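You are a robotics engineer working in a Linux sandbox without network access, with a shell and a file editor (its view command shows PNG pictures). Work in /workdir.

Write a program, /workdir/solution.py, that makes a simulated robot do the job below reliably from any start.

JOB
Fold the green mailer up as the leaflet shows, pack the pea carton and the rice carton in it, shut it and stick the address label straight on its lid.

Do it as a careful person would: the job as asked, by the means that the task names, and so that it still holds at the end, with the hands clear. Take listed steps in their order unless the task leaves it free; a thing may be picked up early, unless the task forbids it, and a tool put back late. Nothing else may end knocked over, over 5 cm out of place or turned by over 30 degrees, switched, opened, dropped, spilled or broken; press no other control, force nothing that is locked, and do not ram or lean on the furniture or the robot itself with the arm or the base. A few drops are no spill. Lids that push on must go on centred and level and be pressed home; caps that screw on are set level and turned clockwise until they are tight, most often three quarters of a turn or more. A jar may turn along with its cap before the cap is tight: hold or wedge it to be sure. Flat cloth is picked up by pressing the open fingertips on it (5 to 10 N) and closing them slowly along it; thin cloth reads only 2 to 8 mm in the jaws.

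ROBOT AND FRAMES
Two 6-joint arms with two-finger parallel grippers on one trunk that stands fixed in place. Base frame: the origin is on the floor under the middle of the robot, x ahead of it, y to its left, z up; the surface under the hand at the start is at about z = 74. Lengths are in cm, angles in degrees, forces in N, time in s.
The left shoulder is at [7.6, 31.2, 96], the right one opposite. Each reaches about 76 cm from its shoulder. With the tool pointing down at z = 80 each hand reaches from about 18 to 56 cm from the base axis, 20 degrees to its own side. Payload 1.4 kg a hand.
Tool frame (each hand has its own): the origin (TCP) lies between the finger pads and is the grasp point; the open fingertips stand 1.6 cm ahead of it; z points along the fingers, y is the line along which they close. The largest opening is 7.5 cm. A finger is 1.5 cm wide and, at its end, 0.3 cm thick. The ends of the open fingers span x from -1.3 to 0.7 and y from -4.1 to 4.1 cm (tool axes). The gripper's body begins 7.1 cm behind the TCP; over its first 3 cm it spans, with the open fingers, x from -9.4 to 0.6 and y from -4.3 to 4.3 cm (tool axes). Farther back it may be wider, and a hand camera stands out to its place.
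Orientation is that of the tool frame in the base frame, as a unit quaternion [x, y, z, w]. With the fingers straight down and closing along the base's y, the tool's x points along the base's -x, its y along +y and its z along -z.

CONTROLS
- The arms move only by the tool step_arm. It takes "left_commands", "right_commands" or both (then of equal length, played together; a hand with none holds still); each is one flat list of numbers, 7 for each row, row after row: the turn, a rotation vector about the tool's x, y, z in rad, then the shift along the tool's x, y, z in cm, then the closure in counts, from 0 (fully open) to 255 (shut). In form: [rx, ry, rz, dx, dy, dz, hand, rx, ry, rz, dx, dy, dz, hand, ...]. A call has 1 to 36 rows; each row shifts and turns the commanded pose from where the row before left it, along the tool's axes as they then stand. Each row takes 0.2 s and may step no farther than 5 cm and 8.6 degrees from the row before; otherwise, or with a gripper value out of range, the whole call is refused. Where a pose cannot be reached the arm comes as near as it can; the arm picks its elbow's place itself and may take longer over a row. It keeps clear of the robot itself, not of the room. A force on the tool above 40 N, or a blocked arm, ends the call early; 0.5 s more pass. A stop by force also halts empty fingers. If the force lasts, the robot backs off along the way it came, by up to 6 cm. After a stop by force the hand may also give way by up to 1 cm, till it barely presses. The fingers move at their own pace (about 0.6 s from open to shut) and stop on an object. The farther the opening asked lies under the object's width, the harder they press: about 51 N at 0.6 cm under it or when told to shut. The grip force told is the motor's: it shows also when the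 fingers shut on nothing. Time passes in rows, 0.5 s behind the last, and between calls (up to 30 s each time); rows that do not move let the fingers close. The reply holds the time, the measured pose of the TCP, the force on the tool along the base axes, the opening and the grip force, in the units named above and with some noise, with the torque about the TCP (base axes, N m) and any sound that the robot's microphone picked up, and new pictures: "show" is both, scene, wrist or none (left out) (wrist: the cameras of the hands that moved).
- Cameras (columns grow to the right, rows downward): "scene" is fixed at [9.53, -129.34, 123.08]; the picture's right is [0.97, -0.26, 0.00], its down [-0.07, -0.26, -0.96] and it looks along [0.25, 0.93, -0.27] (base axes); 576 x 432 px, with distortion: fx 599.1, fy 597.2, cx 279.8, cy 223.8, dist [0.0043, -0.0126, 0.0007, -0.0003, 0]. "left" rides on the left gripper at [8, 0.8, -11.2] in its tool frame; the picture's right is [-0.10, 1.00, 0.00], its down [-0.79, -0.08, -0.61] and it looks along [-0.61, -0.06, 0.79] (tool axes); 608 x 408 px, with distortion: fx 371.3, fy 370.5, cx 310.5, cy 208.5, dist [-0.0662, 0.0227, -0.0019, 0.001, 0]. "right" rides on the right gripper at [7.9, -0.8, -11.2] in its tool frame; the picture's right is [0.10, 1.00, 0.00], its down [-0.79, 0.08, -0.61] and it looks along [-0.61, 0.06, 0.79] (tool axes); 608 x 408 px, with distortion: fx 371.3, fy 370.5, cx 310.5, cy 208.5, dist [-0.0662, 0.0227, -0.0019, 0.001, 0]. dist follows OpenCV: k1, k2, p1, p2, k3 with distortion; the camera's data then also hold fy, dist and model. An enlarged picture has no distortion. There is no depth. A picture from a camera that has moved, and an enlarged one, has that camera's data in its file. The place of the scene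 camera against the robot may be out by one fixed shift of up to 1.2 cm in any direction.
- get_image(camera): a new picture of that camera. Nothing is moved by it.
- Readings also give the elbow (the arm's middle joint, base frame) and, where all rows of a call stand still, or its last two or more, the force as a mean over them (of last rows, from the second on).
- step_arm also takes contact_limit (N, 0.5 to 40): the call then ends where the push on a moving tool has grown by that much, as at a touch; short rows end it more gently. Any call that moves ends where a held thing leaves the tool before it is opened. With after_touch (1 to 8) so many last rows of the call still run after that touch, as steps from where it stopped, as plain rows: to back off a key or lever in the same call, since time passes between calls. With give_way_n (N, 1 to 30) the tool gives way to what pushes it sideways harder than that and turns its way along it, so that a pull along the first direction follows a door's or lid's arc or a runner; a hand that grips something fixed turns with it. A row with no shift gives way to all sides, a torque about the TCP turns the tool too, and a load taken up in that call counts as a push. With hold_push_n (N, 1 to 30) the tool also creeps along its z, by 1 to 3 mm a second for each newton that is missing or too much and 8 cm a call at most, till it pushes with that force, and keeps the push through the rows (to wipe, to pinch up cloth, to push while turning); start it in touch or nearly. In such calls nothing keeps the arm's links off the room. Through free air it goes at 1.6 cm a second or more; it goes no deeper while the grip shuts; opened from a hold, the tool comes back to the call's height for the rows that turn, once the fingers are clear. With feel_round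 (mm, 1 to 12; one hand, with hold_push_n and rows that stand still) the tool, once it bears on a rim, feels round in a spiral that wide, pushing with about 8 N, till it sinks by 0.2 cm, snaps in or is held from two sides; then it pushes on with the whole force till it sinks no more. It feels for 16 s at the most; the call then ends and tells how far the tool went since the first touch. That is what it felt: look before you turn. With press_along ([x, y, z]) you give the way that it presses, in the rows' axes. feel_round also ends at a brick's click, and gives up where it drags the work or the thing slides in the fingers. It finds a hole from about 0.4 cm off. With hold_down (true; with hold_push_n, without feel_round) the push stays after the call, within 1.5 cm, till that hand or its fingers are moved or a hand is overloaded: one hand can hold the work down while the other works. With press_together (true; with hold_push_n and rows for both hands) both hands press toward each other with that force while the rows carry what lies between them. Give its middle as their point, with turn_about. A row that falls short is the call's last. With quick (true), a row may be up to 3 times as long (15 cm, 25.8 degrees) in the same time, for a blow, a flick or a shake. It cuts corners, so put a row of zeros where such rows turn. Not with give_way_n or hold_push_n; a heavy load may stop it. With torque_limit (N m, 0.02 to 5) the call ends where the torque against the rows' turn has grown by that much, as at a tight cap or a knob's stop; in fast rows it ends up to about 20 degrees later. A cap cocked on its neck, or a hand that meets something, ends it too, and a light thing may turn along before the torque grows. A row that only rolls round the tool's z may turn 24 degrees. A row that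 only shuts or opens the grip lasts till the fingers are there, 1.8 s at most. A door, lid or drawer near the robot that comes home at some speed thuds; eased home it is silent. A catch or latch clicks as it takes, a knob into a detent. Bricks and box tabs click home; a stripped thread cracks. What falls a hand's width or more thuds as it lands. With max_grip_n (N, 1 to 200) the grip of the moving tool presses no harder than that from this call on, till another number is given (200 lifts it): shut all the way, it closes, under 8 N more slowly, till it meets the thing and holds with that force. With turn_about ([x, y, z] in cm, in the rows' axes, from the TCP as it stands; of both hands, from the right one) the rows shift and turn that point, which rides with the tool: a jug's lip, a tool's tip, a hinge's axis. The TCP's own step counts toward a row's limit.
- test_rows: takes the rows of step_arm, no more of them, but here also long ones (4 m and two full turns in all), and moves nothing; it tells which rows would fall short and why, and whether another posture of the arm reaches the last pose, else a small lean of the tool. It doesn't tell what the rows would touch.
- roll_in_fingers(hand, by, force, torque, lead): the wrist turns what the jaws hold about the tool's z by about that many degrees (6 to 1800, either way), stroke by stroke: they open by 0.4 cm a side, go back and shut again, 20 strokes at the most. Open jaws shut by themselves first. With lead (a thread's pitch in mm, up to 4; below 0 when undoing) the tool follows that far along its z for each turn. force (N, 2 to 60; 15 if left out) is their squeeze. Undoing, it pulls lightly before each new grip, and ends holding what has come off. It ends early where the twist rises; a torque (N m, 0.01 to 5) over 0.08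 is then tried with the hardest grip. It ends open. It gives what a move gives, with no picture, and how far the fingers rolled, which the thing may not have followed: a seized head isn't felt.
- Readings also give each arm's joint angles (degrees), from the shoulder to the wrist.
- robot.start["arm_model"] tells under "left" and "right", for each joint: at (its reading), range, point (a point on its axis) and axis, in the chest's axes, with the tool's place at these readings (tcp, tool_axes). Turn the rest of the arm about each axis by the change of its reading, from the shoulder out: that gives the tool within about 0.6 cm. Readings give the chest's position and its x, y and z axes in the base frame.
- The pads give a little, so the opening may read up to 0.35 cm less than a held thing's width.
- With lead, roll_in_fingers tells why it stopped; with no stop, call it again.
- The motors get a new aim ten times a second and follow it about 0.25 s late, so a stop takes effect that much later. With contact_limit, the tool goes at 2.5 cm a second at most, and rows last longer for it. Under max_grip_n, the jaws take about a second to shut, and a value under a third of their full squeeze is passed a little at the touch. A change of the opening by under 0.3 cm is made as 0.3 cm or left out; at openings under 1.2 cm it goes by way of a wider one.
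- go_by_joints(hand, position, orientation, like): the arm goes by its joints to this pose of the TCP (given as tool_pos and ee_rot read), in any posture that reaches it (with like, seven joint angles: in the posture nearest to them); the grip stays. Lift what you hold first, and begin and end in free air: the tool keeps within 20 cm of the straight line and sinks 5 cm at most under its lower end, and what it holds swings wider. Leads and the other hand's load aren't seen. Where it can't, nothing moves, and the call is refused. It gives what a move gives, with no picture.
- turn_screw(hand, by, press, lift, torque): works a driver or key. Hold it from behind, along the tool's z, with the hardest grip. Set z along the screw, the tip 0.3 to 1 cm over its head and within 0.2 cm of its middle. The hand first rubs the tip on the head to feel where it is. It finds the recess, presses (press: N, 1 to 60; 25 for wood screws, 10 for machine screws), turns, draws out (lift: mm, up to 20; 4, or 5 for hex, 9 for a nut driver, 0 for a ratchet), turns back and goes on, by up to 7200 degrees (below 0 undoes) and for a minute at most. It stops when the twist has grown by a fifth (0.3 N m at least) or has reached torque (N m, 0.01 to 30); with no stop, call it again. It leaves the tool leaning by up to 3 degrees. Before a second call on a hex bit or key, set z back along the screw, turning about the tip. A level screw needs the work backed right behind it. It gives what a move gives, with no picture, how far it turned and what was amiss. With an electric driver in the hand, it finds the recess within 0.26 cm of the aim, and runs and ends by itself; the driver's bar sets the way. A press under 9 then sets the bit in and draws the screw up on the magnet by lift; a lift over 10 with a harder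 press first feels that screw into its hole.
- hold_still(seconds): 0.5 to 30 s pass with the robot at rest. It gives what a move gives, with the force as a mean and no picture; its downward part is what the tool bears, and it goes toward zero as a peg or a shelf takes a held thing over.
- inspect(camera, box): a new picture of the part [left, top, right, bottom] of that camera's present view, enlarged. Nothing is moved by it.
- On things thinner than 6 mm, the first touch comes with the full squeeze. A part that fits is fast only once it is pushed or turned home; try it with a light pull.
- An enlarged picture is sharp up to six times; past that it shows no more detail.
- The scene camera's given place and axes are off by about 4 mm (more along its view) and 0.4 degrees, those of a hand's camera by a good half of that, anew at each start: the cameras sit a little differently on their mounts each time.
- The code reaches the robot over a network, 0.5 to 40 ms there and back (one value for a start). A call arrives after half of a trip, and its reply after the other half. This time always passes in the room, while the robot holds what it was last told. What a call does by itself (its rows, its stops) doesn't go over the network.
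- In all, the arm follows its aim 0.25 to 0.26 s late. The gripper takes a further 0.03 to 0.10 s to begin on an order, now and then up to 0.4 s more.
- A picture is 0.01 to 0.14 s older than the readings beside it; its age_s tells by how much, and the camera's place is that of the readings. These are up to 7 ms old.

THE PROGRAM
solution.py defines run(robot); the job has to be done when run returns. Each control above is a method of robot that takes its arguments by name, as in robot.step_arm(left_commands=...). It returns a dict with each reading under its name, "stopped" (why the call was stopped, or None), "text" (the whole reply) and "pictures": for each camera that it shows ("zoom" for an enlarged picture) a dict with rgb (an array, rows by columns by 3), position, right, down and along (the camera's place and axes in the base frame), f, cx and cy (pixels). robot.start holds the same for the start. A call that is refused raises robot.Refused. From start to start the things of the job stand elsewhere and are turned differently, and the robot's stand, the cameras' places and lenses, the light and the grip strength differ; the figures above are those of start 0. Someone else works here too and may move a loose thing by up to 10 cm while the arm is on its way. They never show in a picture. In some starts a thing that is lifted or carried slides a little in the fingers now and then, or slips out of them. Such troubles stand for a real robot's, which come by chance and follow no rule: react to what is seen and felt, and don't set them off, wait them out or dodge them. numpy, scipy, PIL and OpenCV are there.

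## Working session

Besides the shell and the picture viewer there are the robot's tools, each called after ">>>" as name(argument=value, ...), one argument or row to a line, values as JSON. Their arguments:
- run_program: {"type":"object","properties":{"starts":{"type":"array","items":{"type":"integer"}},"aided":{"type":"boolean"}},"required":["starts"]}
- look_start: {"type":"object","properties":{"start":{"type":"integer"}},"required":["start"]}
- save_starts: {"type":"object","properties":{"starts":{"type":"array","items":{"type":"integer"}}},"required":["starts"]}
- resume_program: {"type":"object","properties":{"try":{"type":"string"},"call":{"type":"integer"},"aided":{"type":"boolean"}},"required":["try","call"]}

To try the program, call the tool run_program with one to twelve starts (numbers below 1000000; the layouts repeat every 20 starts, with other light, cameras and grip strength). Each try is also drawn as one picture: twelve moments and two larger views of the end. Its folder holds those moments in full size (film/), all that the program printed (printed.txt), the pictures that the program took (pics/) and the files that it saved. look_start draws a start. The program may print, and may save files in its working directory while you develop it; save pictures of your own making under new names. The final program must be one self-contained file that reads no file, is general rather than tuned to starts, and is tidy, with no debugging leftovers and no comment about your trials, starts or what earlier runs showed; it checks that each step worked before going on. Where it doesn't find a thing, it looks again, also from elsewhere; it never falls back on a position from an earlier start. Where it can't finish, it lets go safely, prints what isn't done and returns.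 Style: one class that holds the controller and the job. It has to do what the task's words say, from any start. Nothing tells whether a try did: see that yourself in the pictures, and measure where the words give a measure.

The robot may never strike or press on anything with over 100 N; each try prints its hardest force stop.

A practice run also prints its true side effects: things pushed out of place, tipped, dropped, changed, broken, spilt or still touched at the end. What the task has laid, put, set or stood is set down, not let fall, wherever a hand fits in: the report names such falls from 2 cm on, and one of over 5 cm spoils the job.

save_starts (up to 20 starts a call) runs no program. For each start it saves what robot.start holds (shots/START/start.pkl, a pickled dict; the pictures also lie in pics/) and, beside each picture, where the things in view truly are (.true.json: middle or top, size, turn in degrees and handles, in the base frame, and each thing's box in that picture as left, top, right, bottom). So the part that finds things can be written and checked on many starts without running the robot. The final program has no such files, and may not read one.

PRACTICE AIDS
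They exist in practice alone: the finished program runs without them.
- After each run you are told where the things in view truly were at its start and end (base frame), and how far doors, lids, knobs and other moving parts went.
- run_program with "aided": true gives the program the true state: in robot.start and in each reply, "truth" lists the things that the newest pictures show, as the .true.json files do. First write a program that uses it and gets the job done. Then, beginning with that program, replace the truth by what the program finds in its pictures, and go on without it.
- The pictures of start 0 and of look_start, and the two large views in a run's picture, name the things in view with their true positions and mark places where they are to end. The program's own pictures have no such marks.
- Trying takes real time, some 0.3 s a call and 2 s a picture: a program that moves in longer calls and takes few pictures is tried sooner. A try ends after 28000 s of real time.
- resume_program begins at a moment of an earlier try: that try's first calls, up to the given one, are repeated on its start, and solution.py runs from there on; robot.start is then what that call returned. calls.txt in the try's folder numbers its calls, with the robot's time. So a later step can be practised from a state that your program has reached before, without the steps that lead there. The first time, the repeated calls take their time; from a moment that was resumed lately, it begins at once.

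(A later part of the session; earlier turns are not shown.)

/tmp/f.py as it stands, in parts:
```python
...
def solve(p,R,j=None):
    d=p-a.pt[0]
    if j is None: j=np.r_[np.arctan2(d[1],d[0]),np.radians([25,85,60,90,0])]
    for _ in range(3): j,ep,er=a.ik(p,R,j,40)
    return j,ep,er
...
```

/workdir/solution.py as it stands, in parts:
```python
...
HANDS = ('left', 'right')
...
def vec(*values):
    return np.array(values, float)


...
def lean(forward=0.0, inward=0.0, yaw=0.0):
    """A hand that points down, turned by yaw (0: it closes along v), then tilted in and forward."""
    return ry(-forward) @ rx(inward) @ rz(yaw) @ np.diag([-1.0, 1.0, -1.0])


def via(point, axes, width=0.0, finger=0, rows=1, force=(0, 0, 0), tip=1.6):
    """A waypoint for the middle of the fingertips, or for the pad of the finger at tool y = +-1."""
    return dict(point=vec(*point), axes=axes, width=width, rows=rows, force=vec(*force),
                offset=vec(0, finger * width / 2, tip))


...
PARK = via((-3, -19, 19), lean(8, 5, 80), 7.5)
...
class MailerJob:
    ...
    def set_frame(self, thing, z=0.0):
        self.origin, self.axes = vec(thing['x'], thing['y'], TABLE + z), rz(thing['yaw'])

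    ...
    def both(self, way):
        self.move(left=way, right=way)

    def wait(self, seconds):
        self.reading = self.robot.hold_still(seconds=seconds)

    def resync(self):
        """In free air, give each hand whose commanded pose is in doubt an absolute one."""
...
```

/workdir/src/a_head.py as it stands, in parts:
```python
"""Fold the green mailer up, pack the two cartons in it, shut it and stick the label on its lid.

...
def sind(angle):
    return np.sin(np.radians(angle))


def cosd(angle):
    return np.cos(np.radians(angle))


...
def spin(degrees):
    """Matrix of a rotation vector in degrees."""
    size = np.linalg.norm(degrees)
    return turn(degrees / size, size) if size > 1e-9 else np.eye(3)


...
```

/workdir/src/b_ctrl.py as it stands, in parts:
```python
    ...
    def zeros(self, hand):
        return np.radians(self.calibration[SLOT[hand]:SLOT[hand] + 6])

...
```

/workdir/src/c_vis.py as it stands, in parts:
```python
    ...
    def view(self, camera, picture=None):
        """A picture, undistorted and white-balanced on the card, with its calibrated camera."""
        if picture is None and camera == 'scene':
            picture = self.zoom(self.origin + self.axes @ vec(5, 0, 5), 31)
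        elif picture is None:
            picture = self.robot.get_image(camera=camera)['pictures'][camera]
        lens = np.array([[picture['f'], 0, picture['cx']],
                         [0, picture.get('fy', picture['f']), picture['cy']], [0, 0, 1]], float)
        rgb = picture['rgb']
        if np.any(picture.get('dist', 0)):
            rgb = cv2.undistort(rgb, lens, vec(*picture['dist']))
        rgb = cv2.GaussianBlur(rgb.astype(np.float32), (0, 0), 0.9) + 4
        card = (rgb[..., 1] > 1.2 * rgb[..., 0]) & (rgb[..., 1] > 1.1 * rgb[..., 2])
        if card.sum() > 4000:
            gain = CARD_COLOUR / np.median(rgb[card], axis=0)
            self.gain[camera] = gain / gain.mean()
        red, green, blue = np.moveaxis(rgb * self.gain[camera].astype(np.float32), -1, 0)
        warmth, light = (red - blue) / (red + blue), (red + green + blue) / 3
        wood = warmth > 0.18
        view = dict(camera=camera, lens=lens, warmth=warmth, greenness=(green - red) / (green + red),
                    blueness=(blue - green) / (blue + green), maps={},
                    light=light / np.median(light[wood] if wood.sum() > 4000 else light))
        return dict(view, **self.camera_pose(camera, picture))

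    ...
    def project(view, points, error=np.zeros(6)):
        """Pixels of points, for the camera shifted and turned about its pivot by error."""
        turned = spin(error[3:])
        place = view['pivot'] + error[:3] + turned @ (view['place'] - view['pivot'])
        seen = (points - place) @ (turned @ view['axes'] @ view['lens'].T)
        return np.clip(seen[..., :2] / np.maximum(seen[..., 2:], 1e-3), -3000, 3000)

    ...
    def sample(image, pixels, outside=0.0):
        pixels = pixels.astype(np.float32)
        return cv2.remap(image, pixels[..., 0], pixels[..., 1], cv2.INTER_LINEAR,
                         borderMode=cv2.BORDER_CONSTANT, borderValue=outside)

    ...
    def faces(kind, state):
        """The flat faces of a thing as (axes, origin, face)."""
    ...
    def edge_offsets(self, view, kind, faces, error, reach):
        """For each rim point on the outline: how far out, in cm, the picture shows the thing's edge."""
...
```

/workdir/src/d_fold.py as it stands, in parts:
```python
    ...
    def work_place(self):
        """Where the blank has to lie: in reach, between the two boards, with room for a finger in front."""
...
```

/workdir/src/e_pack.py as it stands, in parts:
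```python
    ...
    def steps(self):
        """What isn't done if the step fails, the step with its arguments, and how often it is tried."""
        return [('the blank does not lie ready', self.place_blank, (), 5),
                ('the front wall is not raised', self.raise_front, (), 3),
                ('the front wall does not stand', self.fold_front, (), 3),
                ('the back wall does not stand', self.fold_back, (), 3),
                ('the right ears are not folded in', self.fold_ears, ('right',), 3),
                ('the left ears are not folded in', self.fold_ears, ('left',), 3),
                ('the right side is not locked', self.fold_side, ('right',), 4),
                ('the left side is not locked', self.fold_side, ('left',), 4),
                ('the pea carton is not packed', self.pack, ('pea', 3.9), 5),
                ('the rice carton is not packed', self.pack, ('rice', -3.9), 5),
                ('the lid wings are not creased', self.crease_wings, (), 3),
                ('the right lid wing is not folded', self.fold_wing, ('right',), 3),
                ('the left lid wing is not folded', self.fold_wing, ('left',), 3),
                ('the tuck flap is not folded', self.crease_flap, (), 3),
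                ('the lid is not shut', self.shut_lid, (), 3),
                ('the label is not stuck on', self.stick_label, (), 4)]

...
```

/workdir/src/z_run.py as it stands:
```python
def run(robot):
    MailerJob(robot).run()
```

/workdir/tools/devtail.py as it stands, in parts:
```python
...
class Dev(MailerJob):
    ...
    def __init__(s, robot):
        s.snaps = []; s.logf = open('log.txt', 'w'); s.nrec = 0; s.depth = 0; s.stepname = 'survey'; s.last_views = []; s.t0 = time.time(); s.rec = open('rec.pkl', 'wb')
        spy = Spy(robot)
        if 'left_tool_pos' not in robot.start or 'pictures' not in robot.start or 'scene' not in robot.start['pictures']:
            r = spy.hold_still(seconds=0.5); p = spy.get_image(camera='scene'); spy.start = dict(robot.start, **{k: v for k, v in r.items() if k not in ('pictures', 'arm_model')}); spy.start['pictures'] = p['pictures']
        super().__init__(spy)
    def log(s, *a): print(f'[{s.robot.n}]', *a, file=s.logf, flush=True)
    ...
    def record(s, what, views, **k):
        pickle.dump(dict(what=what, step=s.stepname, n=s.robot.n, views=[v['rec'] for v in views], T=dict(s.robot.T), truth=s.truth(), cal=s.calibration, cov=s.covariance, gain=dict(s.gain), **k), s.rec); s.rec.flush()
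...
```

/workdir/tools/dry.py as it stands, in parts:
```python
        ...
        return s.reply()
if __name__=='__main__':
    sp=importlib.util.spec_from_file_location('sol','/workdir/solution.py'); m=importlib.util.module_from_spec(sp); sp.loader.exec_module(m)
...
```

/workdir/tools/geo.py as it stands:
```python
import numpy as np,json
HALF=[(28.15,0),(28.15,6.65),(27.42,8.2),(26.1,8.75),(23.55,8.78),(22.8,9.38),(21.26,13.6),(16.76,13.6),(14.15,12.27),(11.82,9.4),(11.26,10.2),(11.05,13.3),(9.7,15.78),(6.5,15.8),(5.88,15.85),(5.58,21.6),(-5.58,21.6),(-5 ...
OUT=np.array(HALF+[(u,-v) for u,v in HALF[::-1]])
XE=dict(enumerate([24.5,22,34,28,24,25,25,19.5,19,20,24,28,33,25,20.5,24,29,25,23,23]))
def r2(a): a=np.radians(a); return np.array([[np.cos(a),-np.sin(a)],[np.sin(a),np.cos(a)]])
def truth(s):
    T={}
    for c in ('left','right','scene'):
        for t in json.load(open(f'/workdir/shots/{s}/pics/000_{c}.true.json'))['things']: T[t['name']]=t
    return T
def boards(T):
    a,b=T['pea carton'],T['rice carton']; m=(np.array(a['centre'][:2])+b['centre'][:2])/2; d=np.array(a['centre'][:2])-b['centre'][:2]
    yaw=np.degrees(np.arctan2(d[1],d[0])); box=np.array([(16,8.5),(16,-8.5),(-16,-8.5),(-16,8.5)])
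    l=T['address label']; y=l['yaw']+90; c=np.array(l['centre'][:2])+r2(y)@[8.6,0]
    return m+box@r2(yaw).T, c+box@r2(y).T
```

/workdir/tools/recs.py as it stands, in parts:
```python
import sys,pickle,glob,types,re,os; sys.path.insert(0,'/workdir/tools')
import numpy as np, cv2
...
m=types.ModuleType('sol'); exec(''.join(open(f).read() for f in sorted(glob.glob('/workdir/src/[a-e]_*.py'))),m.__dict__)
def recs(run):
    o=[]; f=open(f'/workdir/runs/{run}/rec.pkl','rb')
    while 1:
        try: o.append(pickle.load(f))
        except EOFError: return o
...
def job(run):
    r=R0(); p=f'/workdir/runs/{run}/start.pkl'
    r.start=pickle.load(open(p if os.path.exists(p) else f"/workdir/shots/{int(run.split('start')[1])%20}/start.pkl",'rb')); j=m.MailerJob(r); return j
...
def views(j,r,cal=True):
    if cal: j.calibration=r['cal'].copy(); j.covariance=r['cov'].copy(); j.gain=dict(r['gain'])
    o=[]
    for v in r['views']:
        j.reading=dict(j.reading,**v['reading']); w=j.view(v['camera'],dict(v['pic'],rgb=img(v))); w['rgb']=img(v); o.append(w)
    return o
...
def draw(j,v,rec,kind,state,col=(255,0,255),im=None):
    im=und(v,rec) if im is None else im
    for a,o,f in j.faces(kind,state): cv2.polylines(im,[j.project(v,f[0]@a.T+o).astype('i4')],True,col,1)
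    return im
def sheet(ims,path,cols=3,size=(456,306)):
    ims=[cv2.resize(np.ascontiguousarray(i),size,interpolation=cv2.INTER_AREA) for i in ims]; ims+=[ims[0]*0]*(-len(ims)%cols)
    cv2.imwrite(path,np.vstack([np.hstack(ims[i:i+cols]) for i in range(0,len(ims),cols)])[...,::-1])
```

```bash
cd /workdir; python3 - <<'E'
import sys; sys.path.insert(0,'/workdir/tools')
from recs import *
from geo import truth,XE
ims=[]
for k in range(20):
    j=job(f'x_start{k}'); T=truth(k)
    xs=np.arange(85,55,-0.2); ys=np.arange(30,-38,-0.2); g=np.array([[(x,y,74) for y in ys] for x in xs])
    p=j.robot.start['pictures']['scene']; v=j.view('scene',p); rgb=cv2.undistort(p['rgb'],v['lens'],np.array(p['dist'],float)); im=np.ascontiguousarray(j.sample(rgb,j.project(v,g)))
    f=lambda t,d:dict(x=t['centre'][0],y=t['centre'][1],yaw=t['yaw']+d)
    j.found={'pea':f(T['pea carton'],0),'rice':f(T['rice carton'],0),'label':f(T['address label'],90)}; l=j.found['label']; l['x']-=1.55*m.cosd(l['yaw']); l['y']-=1.55*m.sind(l['yaw']); j.edge=XE[k]; x,y=j.work_place()
    for st,c in ((dict(x=x,y=y,z=0,yaw=0),(255,0,255)),(dict(f(T['green mailer'],90),z=0),(0,255,255))):
        for a,o,fc in j.faces('mailer',st): P=fc[0]@a.T+o; cv2.polylines(im,[np.c_[(30-P[:,1])*5,(85-P[:,0])*5].astype('i4')],True,c,1)
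    cv2.putText(im,f'{k} e{XE[k]} x{x:.1f}',(5,145),0,0.6,(255,255,0),2); ims.append(im)
sheet(ims,'/tmp/a.jpg',4,(340,150))
E
```

```text
(no output)
```

View /tmp/a.jpg

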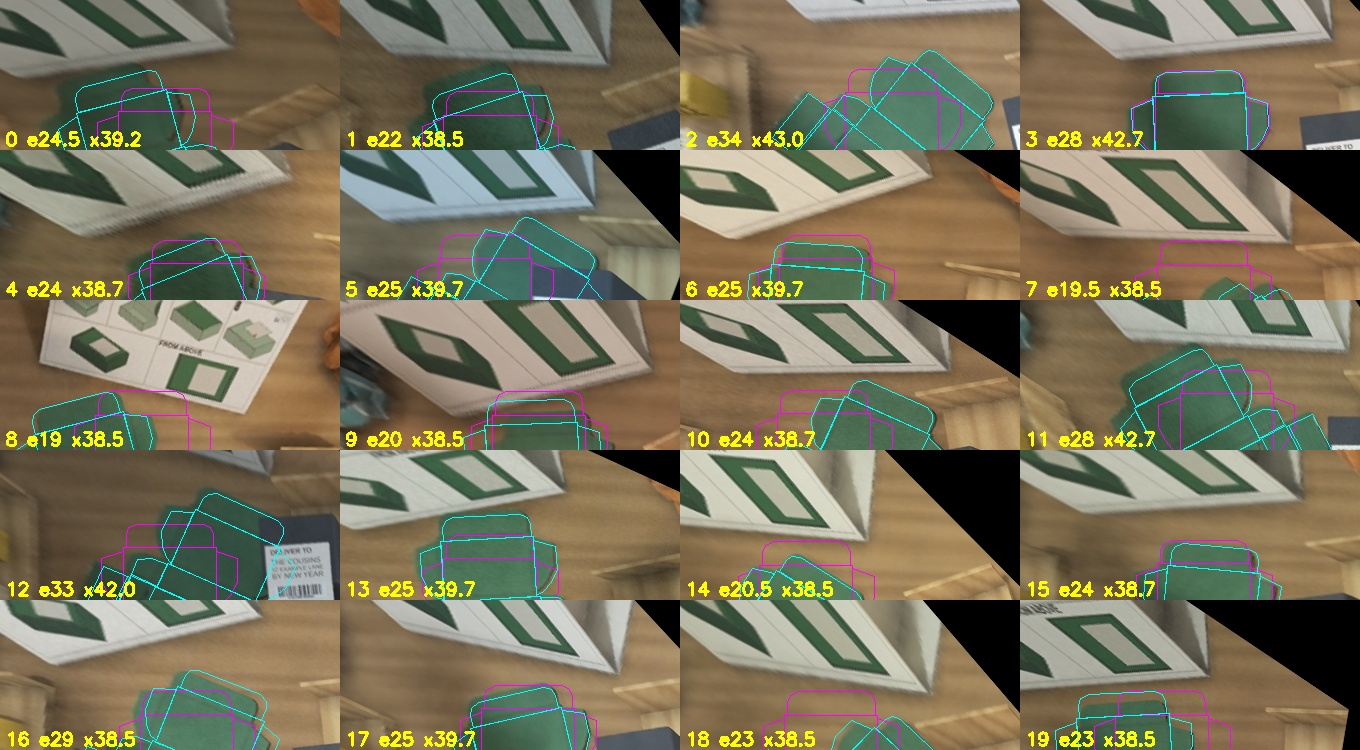

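```bash
cd /workdir; cat > tools/cal1.py <<'E'
"""per-view true camera poses from flat-blank views -> /tmp/caldata.pkl"""
from recs import *
def campose(j,v,state,kind='mailer'):
    e=np.zeros(6); faces=j.faces(kind,state); P=np.diag(1/np.array([3,3,3,5,5,5.])**2)
    for reach in (3,2.5,2,1.5,1,.7,.5,.4,.3,.3):
        o,mv=j.edge_offsets(v,kind,faces,e,reach); S=np.array([mv(faces,e+.05*u)/.05 for u in np.eye(6)]); w=1/(1+(o/(.3*reach))**2)/(.02+.3*reach)**2
        N=P+(S*w)@S.T; e=e+np.linalg.solve(N,S@(w*o)-P@e)
    return e,N,(abs(o)<.2).sum(),np.median(abs(o))
if __name__=='__main__':
  D=[]
  for run in sys.argv[1:]:
    j=job(run)
    for r in recs(run):
        if r['what']!='mailer' or r['step'] not in('survey','place_blank') or not r['truth']: continue
        t=r['truth']; st=dict(x=t['x'],y=t['y'],yaw=t['yaw'],z=.15)
        for v,rec in zip(views(j,r),r['views']):
            e,N,n,res=campose(j,v,st); Q=m.spin(e[3:]); place=v['pivot']+e[:3]+Q@(v['place']-v['pivot']); axes=Q@v['axes']
            D.append(dict(run=run,n=r['n'],cam=rec['camera'],place=place,axes=axes,pivot=v['pivot']+e[:3],N=N,agree=n,res=res,pic=rec['pic'],reading=rec['reading'],mail=(t['x'],t['y'],t['yaw'])))
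            if rec['camera']!='scene' and '102' in run: print(run,r['n'],rec['camera'],e,np.sqrt(np.diag(np.linalg.inv(N))),n,round(res,3))
  pickle.dump(D,open('/tmp/caldata.pkl','wb'))
E
cd tools; time python3 cal1.py 069_start{100,109,117,114,102}
```

```text
069_start102 6 left [-0.55 -0.78  0.26 -2.78 -2.48  1.59] [0.08 0.07 0.07 0.11 0.12 0.09] 139 0.024
069_start102 6 right [-0.22 -0.13 -0.12  0.65  4.61 -1.18] [0.04 0.05 0.05 0.08 0.1  0.06] 163 0.024
069_start102 10 left [-0.78  0.3   0.44 -0.05 -0.02  0.43] [0.14 0.15 0.31 0.32 0.57 0.26] 78 0.028
069_start102 10 right [ 0.47  0.74 -0.63  0.06  0.55  1.04] [0.05 0.09 0.14 0.14 0.24 0.14] 99 0.012
069_start102 14 left [-0.16  0.61 -0.09  0.29 -0.73  1.02] [0.08 0.05 0.08 0.1  0.09 0.1 ] 130 0.024
069_start102 14 right [0.51 0.21 0.17 0.25 0.07 0.51] [0.04 0.04 0.06 0.08 0.1  0.06] 131 0.02
069_start102 18 left [-0.58 -0.01 -0.14  0.36 -0.14  1.28] [0.06 0.05 0.05 0.09 0.06 0.08] 159 0.024
069_start102 18 right [ 0.43 -0.62 -0.53 -0.09  0.58  0.98] [0.04 0.04 0.03 0.07 0.08 0.07] 147 0.025
069_start102 22 left [-0.16  0.31 -0.15  0.   -0.68  1.21] [0.05 0.04 0.07 0.09 0.05 0.08] 146 0.033
069_start102 22 right [0.73 0.55 0.19 0.1  0.03 1.02] [0.07 0.04 0.07 0.12 0.1  0.11] 110 0.035
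069_start102 26 left [-0.15 -0.27 -0.01  0.01 -0.14  1.46] [0.07 0.07 0.08 0.13 0.07 0.1 ] 141 0.043
069_start102 26 right [ 0.78 -0.06 -0.03  0.08  0.19  1.04] [0.07 0.07 0.12 0.22 0.13 0.05] 100 0.029
069_start102 42 left [-0.21  0.91  1.44 -1.47 -3.68  1.6 ] [0.06 0.04 0.08 0.13 0.08 0.07] 148 0.031
069_start102 42 right [ 0.66 -0.32 -0.25 -0.01  0.08  1.32] [0.04 0.05 0.07 0.06 0.11 0.06] 146 0.03
069_start102 52 left [-1.99  1.49 -1.99  0.76  1.31  1.44] [0.05 0.04 0.08 0.12 0.06 0.07] 139 0.034
069_start102 52 right [ 0.66 -0.29 -0.3  -0.1   0.11  1.32] [0.04 0.05 0.07 0.06 0.11 0.06] 148 0.029
069_start102 56 left [-1.03  1.18 -0.71  0.24 -0.12  1.54] [0.05 0.04 0.08 0.12 0.08 0.06] 147 0.037
069_start102 56 right [ 0.61 -0.14 -0.25 -0.1   0.09  1.54] [0.04 0.05 0.07 0.06 0.11 0.06] 149 0.029
069_start102 82 left [-0.34 -0.06 -0.04  0.22 -0.18  1.15] [0.04 0.05 0.07 0.1  0.07 0.06] 172 0.027
069_start102 82 right [ 0.72  0.36 -0.08 -0.04  0.14  1.5 ] [0.04 0.03 0.04 0.06 0.07 0.05] 187 0.025
069_start102 86 left [ 0.28  0.11  1.92 -1.88 -4.23  1.33] [0.05 0.05 0.08 0.12 0.09 0.06] 148 0.027
069_start102 86 right [ 0.63  0.06 -0.2   0.02  0.12  1.31] [0.04 0.04 0.06 0.07 0.1  0.05] 163 0.024
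069_start102 108 left [-0.19 -0.   -0.07  0.18 -0.12  0.51] [0.04 0.05 0.08 0.1  0.08 0.06] 154 0.034
069_start102 108 right [ 0.46  0.41 -0.09 -0.05  0.17  0.82] [0.04 0.03 0.05 0.07 0.07 0.05] 177 0.026
069_start102 112 left [-0.38  0.34 -0.3   0.26 -0.13  0.7 ] [0.04 0.05 0.08 0.11 0.09 0.06] 141 0.026
069_start102 112 right [ 0.41  0.25 -0.05  0.11  0.13  0.69] [0.04 0.04 0.06 0.08 0.09 0.05] 156 0.024
069_start102 125 left [-0.28  0.03 -0.15  0.16 -0.07  1.42] [0.04 0.05 0.07 0.1  0.09 0.06] 150 0.026
069_start102 125 right [ 0.66  0.43 -0.16  0.03  0.07  1.38] [0.04 0.04 0.07 0.09 0.08 0.05] 149 0.025
real	0m6.344s
user	0m6.516s
sys	0m0.103s
```

```bash
cd /workdir/tools; python3 - <<'E'
from recs import *
from scipy.spatial.transform import Rotation as Rot
D=pickle.load(open('/tmp/caldata.pkl','rb'))
for d in D:
    if '102' in d['run'] and d['cam']=='left':
        h=d['cam']; R=Rot.from_quat(d['reading'][h+'_ee_rot']).as_matrix(); p=np.array(d['reading'][h+'_tool_pos']); c=d['pic']
        print(d['n'],R.T@(c['position']-p),R.T@c['along'],c.get('age_s'),d['reading'][h+'_joint angles'],d['reading'][h+'_wrist_force'])
E
sed -n '/STEP 0/,$p' ../runs/069_start102/log.txt | grep park | head -5 | cut -c1-150
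```

```text
6 [  7.86   0.8  -11.32] [-0.61 -0.06  0.79] 0.048 [30.9, 35.5, 0.0, 61.5, 83.3, 89.3, 30.9] [-3.7, 3.0, -2.6]
10 [  7.84   0.69 -11.3 ] [-0.61 -0.06  0.79] 0.049 [22.2, 16.0, 0.0, 106.1, 30.6, 90.4, 68.7] [3.8, -1.9, 1.8]
14 [  7.88   0.75 -11.29] [-0.61 -0.06  0.79] 0.043 [20.1, 28.1, 0.0, 92.2, 48.2, 75.7, 30.2] [-3.9, 0.2, 0.1]
18 [  7.88   0.91 -11.27] [-0.61 -0.06  0.79] 0.049 [38.2, 29.0, 0.0, 87.7, 49.4, 105.1, -14.4] [1.6, -1.4, 0.2]
22 [  7.94   0.84 -11.3 ] [-0.61 -0.06  0.79] 0.05 [22.2, 35.5, 0.0, 79.9, 59.3, 71.1, -71.5] [-2.6, 0.0, 0.0]
26 [  7.98   0.85 -11.32] [-0.61 -0.06  0.79] 0.034 [36.3, 29.1, 0.0, 70.9, 83.4, 91.3, -54.0] [-1.6, 1.0, -1.7]
42 [  8.     0.84 -11.27] [-0.61 -0.06  0.79] 0.05 [25.2, 61.4, 0.0, 23.6, 80.2, 84.9, -95.8] [5.8, -2.4, 0.5]
52 [  8.03   0.85 -11.29] [-0.61 -0.06  0.79] 0.02 [25.3, 60.9, 0.0, 24.2, 81.6, 85.1, -95.2] [3.2, -1.0, 0.1]
56 [  8.     0.86 -11.28] [-0.61 -0.06  0.79] 0.034 [25.3, 63.8, 0.0, 16.7, 84.0, 85.1, -96.0] [-2.8, 1.5, 0.5]
82 [  7.96   0.9  -11.3 ] [-0.61 -0.06  0.79] 0.036 [37.8, 31.7, 0.0, 72.7, 70.2, 93.2, -39.4] [-5.7, 3.3, -2.5]
86 [  7.99   0.86 -11.26] [-0.61 -0.06  0.79] 0.023 [26.8, 58.2, 0.0, 28.7, 85.9, 87.5, -74.9] [6.6, -4.4, 1.0]
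108 [  8.     0.87 -11.31] [-0.61 -0.06  0.79] 0.023 [37.4, 31.6, 0.0, 72.3, 70.2, 92.6, -41.6] [2.3, -1.2, 1.2]
112 [  7.96   0.87 -11.31] [-0.61 -0.06  0.79] 0.051 [31.0, 44.8, 0.0, 51.3, 78.3, 89.9, -58.9] [2.3, -3.6, 1.1]
125 [  7.95   0.86 -11.33] [-0.61 -0.06  0.79] 0.024 [37.3, 32.2, 0.0, 72.2, 70.2, 92.4, -42.4] [3.3, -2.1, -0.5]
[39]   park.both L[ -2.7 -19.   19.1] d[ 0.3 -0.   0.1] F[ 6 -2  0] w7.49 a12 R[ -3.1 -18.9  18.8] d[-0.1  0.1 -0.2] F[ 0 -2 -1] w7.49 a0
[46]   park.both L[ -3.1 -19.2  18.1] d[-0.1 -0.2 -0.9] F[ 8 -1  0] w7.49 a10 R[ -3.  -18.9  18.9] d[ 0.   0.1 -0.1] F[2 4 1] w7.49 a1
[49]   park.both L[ -2.9 -19.   19. ] d[ 0.1 -0.  -0. ] F[ 3 -1  0] w7.49 a11 R[ -3.  -18.8  19. ] d[ 0.   0.2 -0. ] F[0 1 0] w7.49 a0
[53]   park.both L[ -2.5 -19.2  20.1] d[ 0.5 -0.2  1.1] F[-3  1  0] w7.49 a13 R[ -3.  -18.9  18.9] d[-0.   0.1 -0.1] F[-2 -3 -2] w7.49 a0
[79]   park.both L[ -2.8 -19.1  18.8] d[ 0.2 -0.1 -0.2] F[-6 -4 -2] w7.49 a0 R[ -2.9 -18.9  19.1] d[0.1 0.1 0.1] F[ 2  0 -1] w7.45 a0
```

```bash
cd /workdir/tools; python3 - <<'E'
from recs import *
from cal1 import campose
run='069_start102'; j=job(run); ims=[]
for r in recs(run):
    if r['what']=='mailer' and r['n'] in (42,52,86):
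        t=r['truth']; st=dict(x=t['x'],y=t['y'],yaw=t['yaw'],z=.15); v=views(j,r)[0]; e=campose(j,v,st)[0]
        im=draw(j,v,r['views'][0],'mailer',st); Q=m.spin(e[3:]); v2=dict(v,place=v['pivot']+e[:3]+Q@(v['place']-v['pivot']),axes=Q@v['axes'])
        ims.append(draw(j,v2,None,'mailer',st,(0,255,255),im))
sheet(ims,'/tmp/a.jpg',3,(560,376))
E
```

```text
(no output)
```

View /tmp/a.jpg

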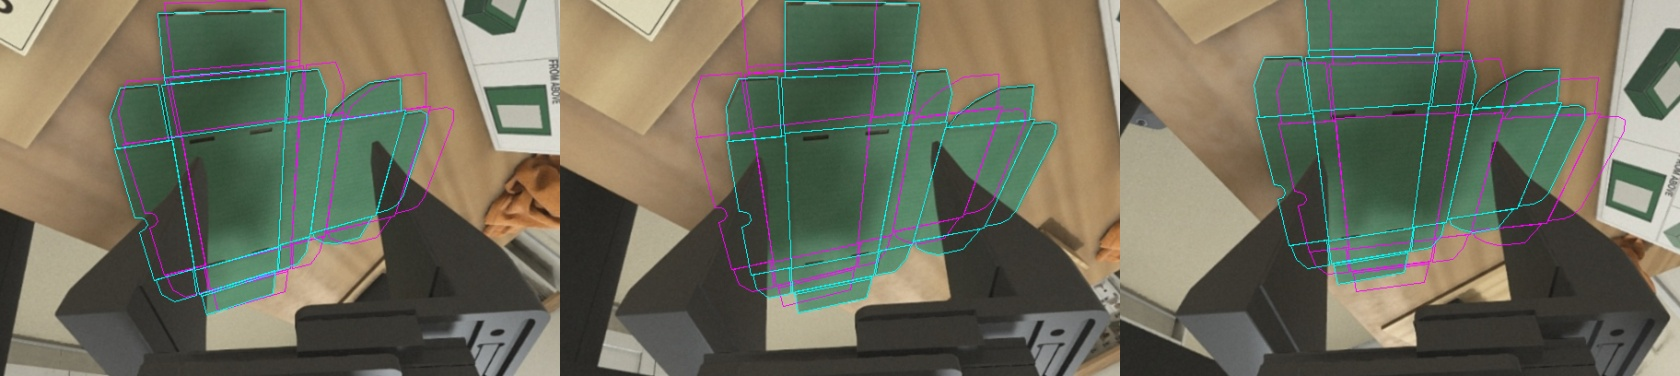

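```bash
cd /workdir; cat > tools/mk2.sh <<'E'
#!/bin/bash
# mk2.sh final | mk2.sh dev "<statements on j>" | mk2.sh exp file
cd /workdir
if [ $1 = final ]; then cat src/[a-e]_*.py src/z_run.py > solution.py
elif [ $1 = exp ]; then (cat src/[a-e]_*.py tools/devtail.py $2) > solution.py; else
(cat src/[a-e]_*.py tools/devtail.py; echo "def run(robot):"; echo "    j = Dev(robot)"; echo "    ${2:-pass}"; echo "    j.run(); j.log('END', j.reading['clock'])") > solution.py; fi
python3 -m pyflakes solution.py 2>/dev/null || python3 -c "import ast;ast.parse(open('solution.py').read())"
E
sed -i "s/        spy = Spy(robot)/        spy = Spy(robot); pickle.dump({k: v for k, v in robot.start.items() if k != 'truth'}, open('start.pkl', 'wb'))/" tools/devtail.py
cat > /tmp/exp.py <<'E'
def run(robot):
    j = Dev(robot); j.resync(); t = None
    def pics(tag):
        v = [j.view(h) for h in HANDS]; j.record('mailer', v, tag=tag, clock=j.reading['clock'])
    j.view('scene'); j.view('left'); j.view('right'); t = j.truth()
    def frame(): j.set_frame(dict(x=np.clip(t['x'], 38, 44), y=np.clip(t['y'], -8, 8), yaw=0))
    for k, (point, axes) in enumerate((((-6, -16, 21), lean(0, 0, 0)), ((1, -17, 17), lean(28, 12, -50)), ((-3, -17, 14), lean(8, 20, -10)), ((-2, -16, 15), lean(22, 0, 50)),
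                        ((1, -19, 13), lean(0, 22, 95)), ((-7, -19, 21), lean(0, 0, 90)), ((3, -10, 5), lean(14, 28, 80)), ((-6, -11, 4), lean(20, 40, 90)), ((-4, -14, 5), lean(30, 0, 0)), ((8, -12, 8), lean(20, 32, 70)))):
        frame(); j.both([via(point, axes, 7.5)]); pics(f'p{k} 0'); j.wait(1.5); pics(f'p{k} 1.5')
    j.set_frame(t); j.both([PARK]); pics('park 0')
    for d in (0.5, 0.5, 1.5): j.wait(d); pics('park +')
    frame(); P = vec(-3, -19, 17)
    for k, (d, a) in enumerate((((0, 0, 4), lean(16, 5, 80)), ((0, 0, -4), lean(0, 5, 80)), ((0, 4, 0), lean(8, 13, 88)), ((0, -4, 0), lean(8, -3, 72)))):
        j.both([via(P + d, a, 7.5), via(P, lean(8, 5, 80), 7.5, rows=4)]); j.wait(1); pics(f'back{k}')
    a = lean(14, 28, 80); j.both([via((0, -12, 6), a), via((0, -12, 1.5), a)]); j.wait(1); pics('above')
    for f in (4, 10, 16):
        j.both([via((0, -12, 0.3), a, rows=6, force=(0, 0, -f))]); j.wait(1); pics(f'press{f}')
    j.both([via((0, -12, 0.3), a, rows=4), via((0, -12, 12), a)])
E
tools/mk2.sh exp /tmp/exp.py
```

```text
(no output)
```

>>> run_program(
  starts=[102,100],
  aided=true,
)

```text
start 102: the program ran to its end; ended at 82 s after 110 calls; force stops 0; side effects: none; picture: runs/070_start102/film.png
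truly, at the start (base frame, cm): green mailer middle [48.4, -8.8, 74.1], turned -129.0 degrees; pea carton middle [51.5, 21.0, 76.3], turned -82.0 degrees; green mailer inside top [48.7, -9.1, 74.3], turned -129.0 degrees; rice carton middle [62.4, 22.0, 76.3], turned -89.0 degrees; address label middle [46.7, -54.3, 82.4], turned -76.0 degrees; green mailer right front ear middle [33.6, -13.2, 74.1], turned to -0.0 degrees (shut 90.0, open 0.0); green mailer right wall top middle [38.2, -21.2, 74.1], turned to 0.0 degrees (shut 90.0, open 0.0); green mailer right inner wall middle [36.4, -23.5, 74.1], turned to 0.0 degrees (shut 90.0, open 0.0); green mailer right outer wall middle [40.1, -18.9, 74.1], turned to 0.0 degrees (shut 90.0, open 0.0); green mailer front wall middle [41.6, -3.3, 74.1], turned to 0.0 degrees (shut 90.0, open 0.0); green mailer right back ear middle [47.0, -24.2, 74.1], turned to 0.0 degrees (shut 90.0, open 0.0); green mailer back wall middle [55.2, -14.4, 74.1], turned to -0.0 degrees (shut 90.0, open 0.0); green mailer right lid wing middle [55.0, -28.6, 74.1], turned to 0.0 degrees (shut 90.0, open 0.0); green mailer left front ear middle [49.7, 6.5, 74.1], turned to -0.0 degrees (shut 90.0, open 0.0); green mailer left outer wall middle [56.6, 1.2, 74.1], turned to 0.0 degrees (shut 90.0, open 0.0); green mailer lid middle [61.9, -19.9, 74.1], turned to 0.0 degrees (shut 90.0, open 0.0)
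truly, at the end (base frame, cm): green mailer middle [48.5, -8.8, 74.2], turned -129.0 degrees; pea carton middle [51.5, 21.0, 76.3], turned -82.0 degrees; green mailer inside top [48.8, -9.0, 74.3], turned -129.0 degrees; rice carton middle [62.4, 22.0, 76.3], turned -89.0 degrees; address label middle [46.7, -54.3, 82.4], turned -76.0 degrees; green mailer right outer wall middle [40.3, -18.9, 74.2], turned to -0.0 degrees (shut 90.0, open 0.0); green mailer right back ear middle [47.2, -24.1, 74.2], turned to 0.0 degrees (shut 90.0, open 0.0); green mailer right wall top middle [38.4, -21.2, 74.2], turned to 0.4 degrees (shut 90.0, open 0.0); green mailer right inner wall middle [36.5, -23.5, 74.2], turned to 0.0 degrees (shut 90.0, open 0.0); green mailer left front ear middle [49.8, 6.6, 74.2], turned to 0.0 degrees (shut 90.0, open 0.0); green mailer front wall middle [41.7, -3.2, 74.2], turned to -0.0 degrees (shut 90.0, open 0.0); green mailer right front ear middle [33.7, -13.2, 74.2], turned to 0.0 degrees (shut 90.0, open 0.0); green mailer right lid wing middle [55.1, -28.5, 74.2], turned to 0.0 degrees (shut 90.0, open 0.0); green mailer back wall middle [55.3, -14.3, 74.2], turned to 0.0 degrees (shut 90.0, open 0.0); green mailer left outer wall middle [56.7, 1.3, 74.2], turned to 0.0 degrees (shut 90.0, open 0.0); green mailer left wall top middle [58.6, 3.6, 74.2], turned to -0.0 degrees (shut 90.0, open 0.0)
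truly, parts that move: green mailer right front ear turns from 90 (shut) to 0 (open) degrees: -0 at the start, -0 to -0 on the way, 0 at the end; green mailer right wall top turns from 90 (shut) to 0 (open) degrees: 0 at the start, 0 to 0.4 on the way, 0.4 at the end; green mailer right inner wall turns from 90 (shut) to 0 (open) degrees: 0 at the start, 0 to 0 on the way, 0 at the end; green mailer right outer wall turns from 90 (shut) to 0 (open) degrees: 0 at the start, 0 to 0 on the way, -0 at the end; green mailer front wall turns from 90 (shut) to 0 (open) degrees: 0 at the start, 0 to 0 on the way, -0 at the end; green mailer right back ear turns from 90 (shut) to 0 (open) degrees: 0 at the start, 0 to 0 on the way, 0 at the end; green mailer back wall turns from 90 (shut) to 0 (open) degrees: -0 at the start, -0 to -0 on the way, 0 at the end; green mailer right lid wing turns from 90 (shut) to 0 (open) degrees: 0 at the start, 0 to 0 on the way, 0 at the end

start 100: the program ran to its end; ended at 81 s after 110 calls; force stops 0; side effects: none; picture: runs/070_start100/film.png
truly, at the start (base frame, cm): green mailer middle [42.0, -0.3, 74.1], turned -75.0 degrees; pea carton middle [38.1, 30.7, 76.3], turned -78.0 degrees; green mailer inside top [42.4, -0.2, 74.3], turned -75.0 degrees; rice carton middle [49.0, 32.3, 76.3], turned -85.0 degrees; address label middle [36.8, -44.4, 82.4], turned -67.0 degrees; green mailer right front ear middle [36.9, -14.8, 74.1], turned to -0.0 degrees (shut 90.0, open 0.0); green mailer front wall middle [33.5, -2.6, 74.1], turned to 0.0 degrees (shut 90.0, open 0.0); green mailer left front ear middle [30.3, 9.7, 74.1], turned to -0.0 degrees (shut 90.0, open 0.0); green mailer left inner wall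 middle [37.0, 18.0, 74.1], turned to 0.0 degrees (shut 90.0, open 0.0); green mailer left wall top middle [37.8, 15.2, 74.1], turned to 0.0 degrees (shut 90.0, open 0.0); green mailer left outer wall middle [38.6, 12.3, 74.1], turned to 0.0 degrees (shut 90.0, open 0.0); green mailer right outer wall middle [45.4, -12.8, 74.1], turned to 0.0 degrees (shut 90.0, open 0.0); green mailer right wall top middle [46.2, -15.7, 74.1], turned to 0.0 degrees (shut 90.0, open 0.0); green mailer right inner wall middle [46.9, -18.5, 74.1], turned to 0.0 degrees (shut 90.0, open 0.0); green mailer left back ear middle [47.0, 14.3, 74.1], turned to 0.0 degrees (shut 90.0, open 0.0); parcel goods board middle [43.6, 31.5, 75.9], turned -81.0 degrees
truly, at the end (base frame, cm): green mailer middle [42.1, -0.3, 74.2], turned -75.0 degrees; pea carton middle [38.1, 30.7, 76.3], turned -78.0 degrees; green mailer inside top [42.5, -0.2, 74.3], turned -75.0 degrees; rice carton middle [49.0, 32.3, 76.3], turned -85.0 degrees; address label middle [36.8, -44.4, 82.4], turned -67.0 degrees; green mailer left outer wall middle [38.7, 12.2, 74.1], turned to -0.0 degrees (shut 90.0, open 0.0); green mailer left wall top middle [37.9, 15.1, 74.2], turned to 0.4 degrees (shut 90.0, open 0.0); green mailer left back ear middle [47.2, 14.2, 74.2], turned to 0.0 degrees (shut 90.0, open 0.0); green mailer right outer wall middle [45.5, -12.9, 74.2], turned to 0.0 degrees (shut 90.0, open 0.0); green mailer left inner wall middle [37.2, 17.9, 74.2], turned to -0.0 degrees (shut 90.0, open 0.0); green mailer right front ear middle [37.0, -14.9, 74.2], turned to 0.0 degrees (shut 90.0, open 0.0); green mailer right wall top middle [46.3, -15.8, 74.2], turned to 0.1 degrees (shut 90.0, open 0.0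); green mailer right inner wall middle [47.0, -18.6, 74.2], turned to 0.0 degrees (shut 90.0, open 0.0); green mailer left front ear middle [30.4, 9.7, 74.2], turned to 0.0 degrees (shut 90.0, open 0.0); green mailer right back ear middle [53.8, -10.3, 74.2], turned to 0.0 degrees (shut 90.0, open 0.0); green mailer front wall middle [33.6, -2.6, 74.2], turned to 0.0 degrees (shut 90.0, open 0.0)
truly, parts that move: green mailer right front ear turns from 90 (shut) to 0 (open) degrees: -0 at the start, -0 to -0 on the way, 0 at the end; green mailer front wall turns from 90 (shut) to 0 (open) degrees: 0 at the start, 0 to 0 on the way, 0 at the end; green mailer left front ear turns from 90 (shut) to 0 (open) degrees: -0 at the start, -0 to -0 on the way, 0 at the end; green mailer left inner wall turns from 90 (shut) to 0 (open) degrees: 0 at the start, 0 to 0 on the way, -0 at the end; green mailer left wall top turns from 90 (shut) to 0 (open) degrees: 0 at the start, 0 to 0.4 on the way, 0.4 at the end; green mailer left outer wall turns from 90 (shut) to 0 (open) degrees: 0 at the start, -0.1 to 0 on the way, -0 at the end; green mailer right outer wall turns from 90 (shut) to 0 (open) degrees: 0 at the start, 0 to 0 on the way, 0 at the end; green mailer right wall top turns from 90 (shut) to 0 (open) degrees: 0 at the start, 0 to 0.1 on the way, 0.1 at the end
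```

```bash
cd /workdir/tools; cat > cal2.py <<'E'
from recs import *
from cal1 import campose
from scipy.spatial.transform import Rotation as Rot
D=[]
for run in sys.argv[1:]:
    j=job(run); R=recs(run)
    cal=[r for r in recs(run.replace('070','069')) if r['step']!='survey'][0]['cal']
    for r in R:
        t=r['truth']; st=dict(x=t['x'],y=t['y'],yaw=t['yaw'],z=.15); j.calibration=cal; line=r['tag'].ljust(8)
        for v,rec in zip(views(j,r,False),r['views']):
            e,N,n,res=campose(j,v,st); Q=m.spin(e[3:]); place=v['pivot']+e[:3]+Q@(v['place']-v['pivot']); axes=Q@v['axes']
            D.append(dict(run=run,tag=r['tag'],cam=rec['camera'],place=place,axes=axes,pivot=v['pivot']+e[:3],N=N,agree=n,res=res,pic=rec['pic'],reading=rec['reading'],force=rec['force']))
            line+=' '.join(f'{x:5.1f}' for x in e)+f' n{n:3d} | '
        print(line)
pickle.dump(D,open('/tmp/caldata2.pkl','wb'))
E
python3 cal2.py 070_start102 070_start100
```

```text
p0 0     -0.2   0.2  -0.0   0.2  -0.2   1.5 n140 |   0.9   0.5   0.2  -0.1  -0.2   1.3 n160 | 
p0 1.5   -0.2   0.3  -0.1   0.2  -0.1   1.5 n141 |   0.9   0.4   0.2  -0.1  -0.3   1.3 n161 | 
p1 0     -0.1   0.4   0.5   0.1   0.5   1.0 n 78 |   0.8   0.8  -0.2  -0.2   0.1   1.4 n109 | 
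p1 1.5   -0.1   0.5   0.5   0.0   0.4   1.1 n 77 |   0.8   0.8  -0.1  -0.3   0.1   1.4 n110 | 
p2 0     -0.1   0.5   0.2   0.2  -0.1   1.4 n138 |   0.9   0.4   0.2  -0.1  -0.1   1.0 n143 | 
p2 1.5   -0.1   0.5   0.2   0.2  -0.2   1.4 n141 |   0.9   0.5   0.2  -0.1  -0.1   1.0 n142 | 
p3 0     -0.2   0.1  -0.0   0.3   0.2   1.6 n166 |   0.8   0.0  -0.2   0.0   0.3   1.2 n143 | 
p3 1.5   -0.2   0.1   0.0   0.3   0.0   1.5 n169 |   0.8   0.0  -0.2  -0.0   0.3   1.2 n139 | 
p4 0     -0.2   0.4  -0.1   0.0  -0.3   1.4 n135 |   0.8   0.6   0.2   0.0  -0.0   1.3 n109 | 
p4 1.5   -0.2   0.4  -0.1   0.0  -0.3   1.4 n133 |   0.9   0.6   0.2   0.0  -0.1   1.3 n108 | 
p5 0     -0.2  -0.1   0.0   0.0  -0.1   1.5 n158 |   0.8   0.0   0.1  -0.0  -0.1   1.1 n 96 | 
p5 1.5   -0.2  -0.1   0.0   0.0  -0.1   1.4 n157 |   0.8   0.0   0.1   0.0  -0.1   1.1 n 94 | 
p6 0     -0.1   0.5  -0.3   0.4  -0.2   1.2 n121 |   0.5   0.1   0.3  -0.3  -0.0   1.3 n 75 | 
p6 1.5   -0.1   0.6  -0.3   0.4  -0.2   1.2 n122 |   0.6   0.1   0.3  -0.2   0.1   1.4 n 79 | 
p7 0      0.2   0.2  -0.2   0.5  -0.1   1.6 n115 |   0.7   0.2  -0.1  -0.2   0.2   1.5 n 85 | 
p7 1.5    0.3   0.0  -0.2   0.3  -0.2   1.7 n110 |   0.7   0.2  -0.1  -0.2   0.2   1.5 n 85 | 
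p8 0     -0.2   0.0  -0.1   0.3  -0.0   1.0 n100 |   0.7  -0.0  -0.0  -0.2   0.2   1.3 n 89 | 
p8 1.5   -0.2   0.0  -0.1   0.3  -0.0   1.0 n102 |   0.8  -0.0  -0.0  -0.1   0.2   1.2 n 90 | 
p9 0     -0.2   0.6  -0.4   0.2  -0.3   1.4 n133 |   0.6   0.6   0.4  -0.3   0.1   1.3 n100 | 
p9 1.5   -0.2   0.7  -0.4   0.2  -0.3   1.4 n133 |   0.6   0.6   0.3  -0.3   0.1   1.2 n 98 | 
park 0   -0.6   3.6  -4.2  -8.2   2.6   2.7 n 21 |   0.7  -0.2  -0.2   0.0   0.1   1.3 n151 | 
park +   -0.8   1.1   0.4  -0.8  -2.0   1.5 n132 |   0.7  -0.2  -0.2  -0.0   0.1   1.2 n150 | 
park +   -1.5   1.4  -0.9   0.2  -0.1   1.6 n134 |   0.7  -0.2  -0.2   0.0   0.1   1.2 n148 | 
park +   -1.5   1.4  -1.0   0.2  -0.0   1.6 n138 |   0.7  -0.2  -0.3  -0.0   0.1   1.2 n150 | 
back0    -0.2   0.1   0.1   0.1  -0.1   1.2 n155 |   0.8   0.3   0.1  -0.2   0.2   1.4 n127 | 
back1    -0.2   0.2   0.1   0.1  -0.0   1.4 n154 |   0.8   0.1   0.1  -0.0   0.3   1.2 n127 | 
back2    -0.2   0.0   0.1   0.0  -0.1   1.1 n155 |   0.8   0.3   0.2  -0.1   0.2   1.6 n125 | 
back3    -0.1   0.3   0.1   0.2  -0.1   1.5 n151 |   0.8   0.1   0.1  -0.2   0.2   1.1 n128 | 
above     0.0   0.5  -0.2   0.3  -0.2   1.1 n107 |   0.8   0.2   0.3  -0.3   0.1   1.4 n 87 | 
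press4   -0.0   0.5  -0.2   0.3  -0.3   1.2 n113 |   0.9   0.2   0.5  -0.2  -0.0   1.3 n 84 | 
press10  -0.0   0.3  -0.1  -0.1  -0.3   1.3 n110 |   1.0   0.2   0.6   0.0  -0.3   1.3 n 83 | 
press16   0.0   0.3  -0.1  -0.3  -0.4   1.2 n113 |   1.2   0.1   0.9   0.1  -0.8   1.1 n 85 | 
p0 0     -0.8  -0.4   0.4   0.2   0.2  -0.4 n101 |  -1.2  -0.1  -0.1   0.2  -0.1  -0.3 n118 | 
p0 1.5   -0.8  -0.4   0.4   0.2   0.3  -0.3 n104 |  -1.2  -0.1  -0.1   0.2  -0.1  -0.3 n119 | 
p1 0     -1.0  -0.6   0.4   0.3   0.8  -0.4 n 77 |  -1.3  -0.1   0.3  -0.5   0.2  -0.3 n 71 | 
p1 1.5   -1.0  -0.6   0.4   0.3   0.9  -0.4 n 78 |  -1.3  -0.1   0.3  -0.4   0.2  -0.4 n 70 | 
p2 0     -0.9  -0.2   0.1   0.1   0.0  -0.1 n113 |  -1.1  -0.4  -0.1  -0.0  -0.1  -0.6 n120 | 
p2 1.5   -0.9  -0.2   0.1   0.1   0.1  -0.1 n117 |  -1.1  -0.4  -0.0  -0.0  -0.1  -0.6 n119 | 
p3 0     -0.9   0.0  -0.1  -0.1   0.1  -0.4 n120 |  -1.2  -0.1   0.0   0.0   0.1  -0.5 n105 | 
p3 1.5   -0.9   0.0  -0.1  -0.1   0.1  -0.4 n121 |  -1.2  -0.1   0.0   0.0   0.1  -0.4 n106 | 
p4 0     -1.0  -0.3   0.0   0.1   0.1  -0.5 n115 |  -1.2  -0.1  -0.0  -0.2  -0.1  -0.3 n151 | 
p4 1.5   -1.0  -0.3   0.0   0.1   0.1  -0.6 n116 |  -1.2  -0.1  -0.0  -0.2  -0.1  -0.2 n158 | 
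p5 0     -0.9   0.0  -0.1  -0.0  -0.2  -0.3 n125 |  -1.2   0.2   0.1  -0.0   0.1  -0.4 n162 | 
p5 1.5   -0.9   0.0  -0.1  -0.0  -0.1  -0.3 n128 |  -1.2   0.1   0.1   0.0   0.0  -0.5 n161 | 
p6 0     -1.0  -0.2   0.1   0.2   0.1  -0.6 n 88 |  -1.3  -0.0  -0.1  -0.4  -0.0  -0.2 n108 | 
p6 1.5   -1.0  -0.2   0.1   0.2   0.1  -0.6 n 90 |  -1.3  -0.0  -0.1  -0.3  -0.0  -0.3 n108 | 
p7 0     -1.1   0.3  -0.1   0.1   0.3  -0.3 n 99 |  -1.1  -0.1   0.0  -0.2  -0.0  -0.6 n118 | 
p7 1.5   -1.0   0.3  -0.0   0.1   0.2  -0.3 n 99 |  -1.1  -0.1   0.0  -0.2  -0.0  -0.6 n120 | 
p8 0     -1.2  -0.1   0.2   0.1   0.3  -0.4 n 98 |  -1.2  -0.1   0.0  -0.0   0.1  -0.2 n 87 | 
p8 1.5   -1.2  -0.1   0.2   0.0   0.3  -0.4 n 97 |  -1.2  -0.1  -0.0  -0.0   0.1  -0.2 n 87 | 
p9 0     -1.2  -0.3   0.0  -0.1   0.2  -0.5 n 97 |  -1.2  -0.1  -0.2  -0.2   0.1  -0.2 n112 | 
p9 1.5   -1.2  -0.3   0.0  -0.0   0.2  -0.4 n 95 |  -1.2  -0.1  -0.2  -0.2   0.1  -0.2 n113 | 
park 0   -0.9   0.1  -0.1  -0.1  -0.1  -0.3 n152 |  -1.3  -0.1  -0.0  -0.0   0.1  -0.6 n149 | 
park +   -0.9   0.1  -0.1  -0.1  -0.1  -0.3 n154 |  -1.3  -0.1  -0.0  -0.0   0.1  -0.6 n146 | 
park +   -0.9   0.1  -0.1  -0.1  -0.1  -0.3 n151 |  -1.3  -0.1  -0.0  -0.0   0.1  -0.6 n147 | 
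park +   -0.9   0.1  -0.1  -0.1  -0.1  -0.3 n153 |  -1.3  -0.2  -0.0   0.0   0.1  -0.6 n150 | 
back0    -1.0  -0.2  -0.1  -0.0  -0.0  -0.5 n161 |  -1.3   0.1   0.1  -0.0  -0.1  -0.3 n141 | 
back1    -0.9  -0.0  -0.1  -0.1   0.1  -0.3 n161 |  -1.2  -0.1   0.1   0.1  -0.0  -0.5 n141 | 
back2    -1.0  -0.2  -0.0  -0.1   0.0  -0.6 n162 |  -1.3   0.1   0.1   0.1   0.0  -0.2 n141 | 
back3    -0.9   0.0  -0.1  -0.0   0.0  -0.2 n165 |  -1.2  -0.1   0.1  -0.1   0.0  -0.5 n140 | 
above    -1.1  -0.1   0.1   0.1   0.1  -0.6 n102 |  -1.2  -0.1  -0.1  -0.2  -0.0  -0.3 n120 | 
press4   -1.1  -0.1   0.2  -0.0   0.0  -0.6 n101 |  -1.2  -0.1  -0.1  -0.1  -0.1  -0.3 n100 | 
press10  -1.0  -0.2   0.2  -0.3  -0.2  -0.6 n 99 |  -1.2  -0.0  -0.1   0.2  -0.2  -0.2 n104 | 
press16  -1.0  -0.2   0.4  -0.5  -0.3  -0.6 n101 |  -1.1   0.1  -0.0   0.4  -0.4  -0.1 n104 | 
```

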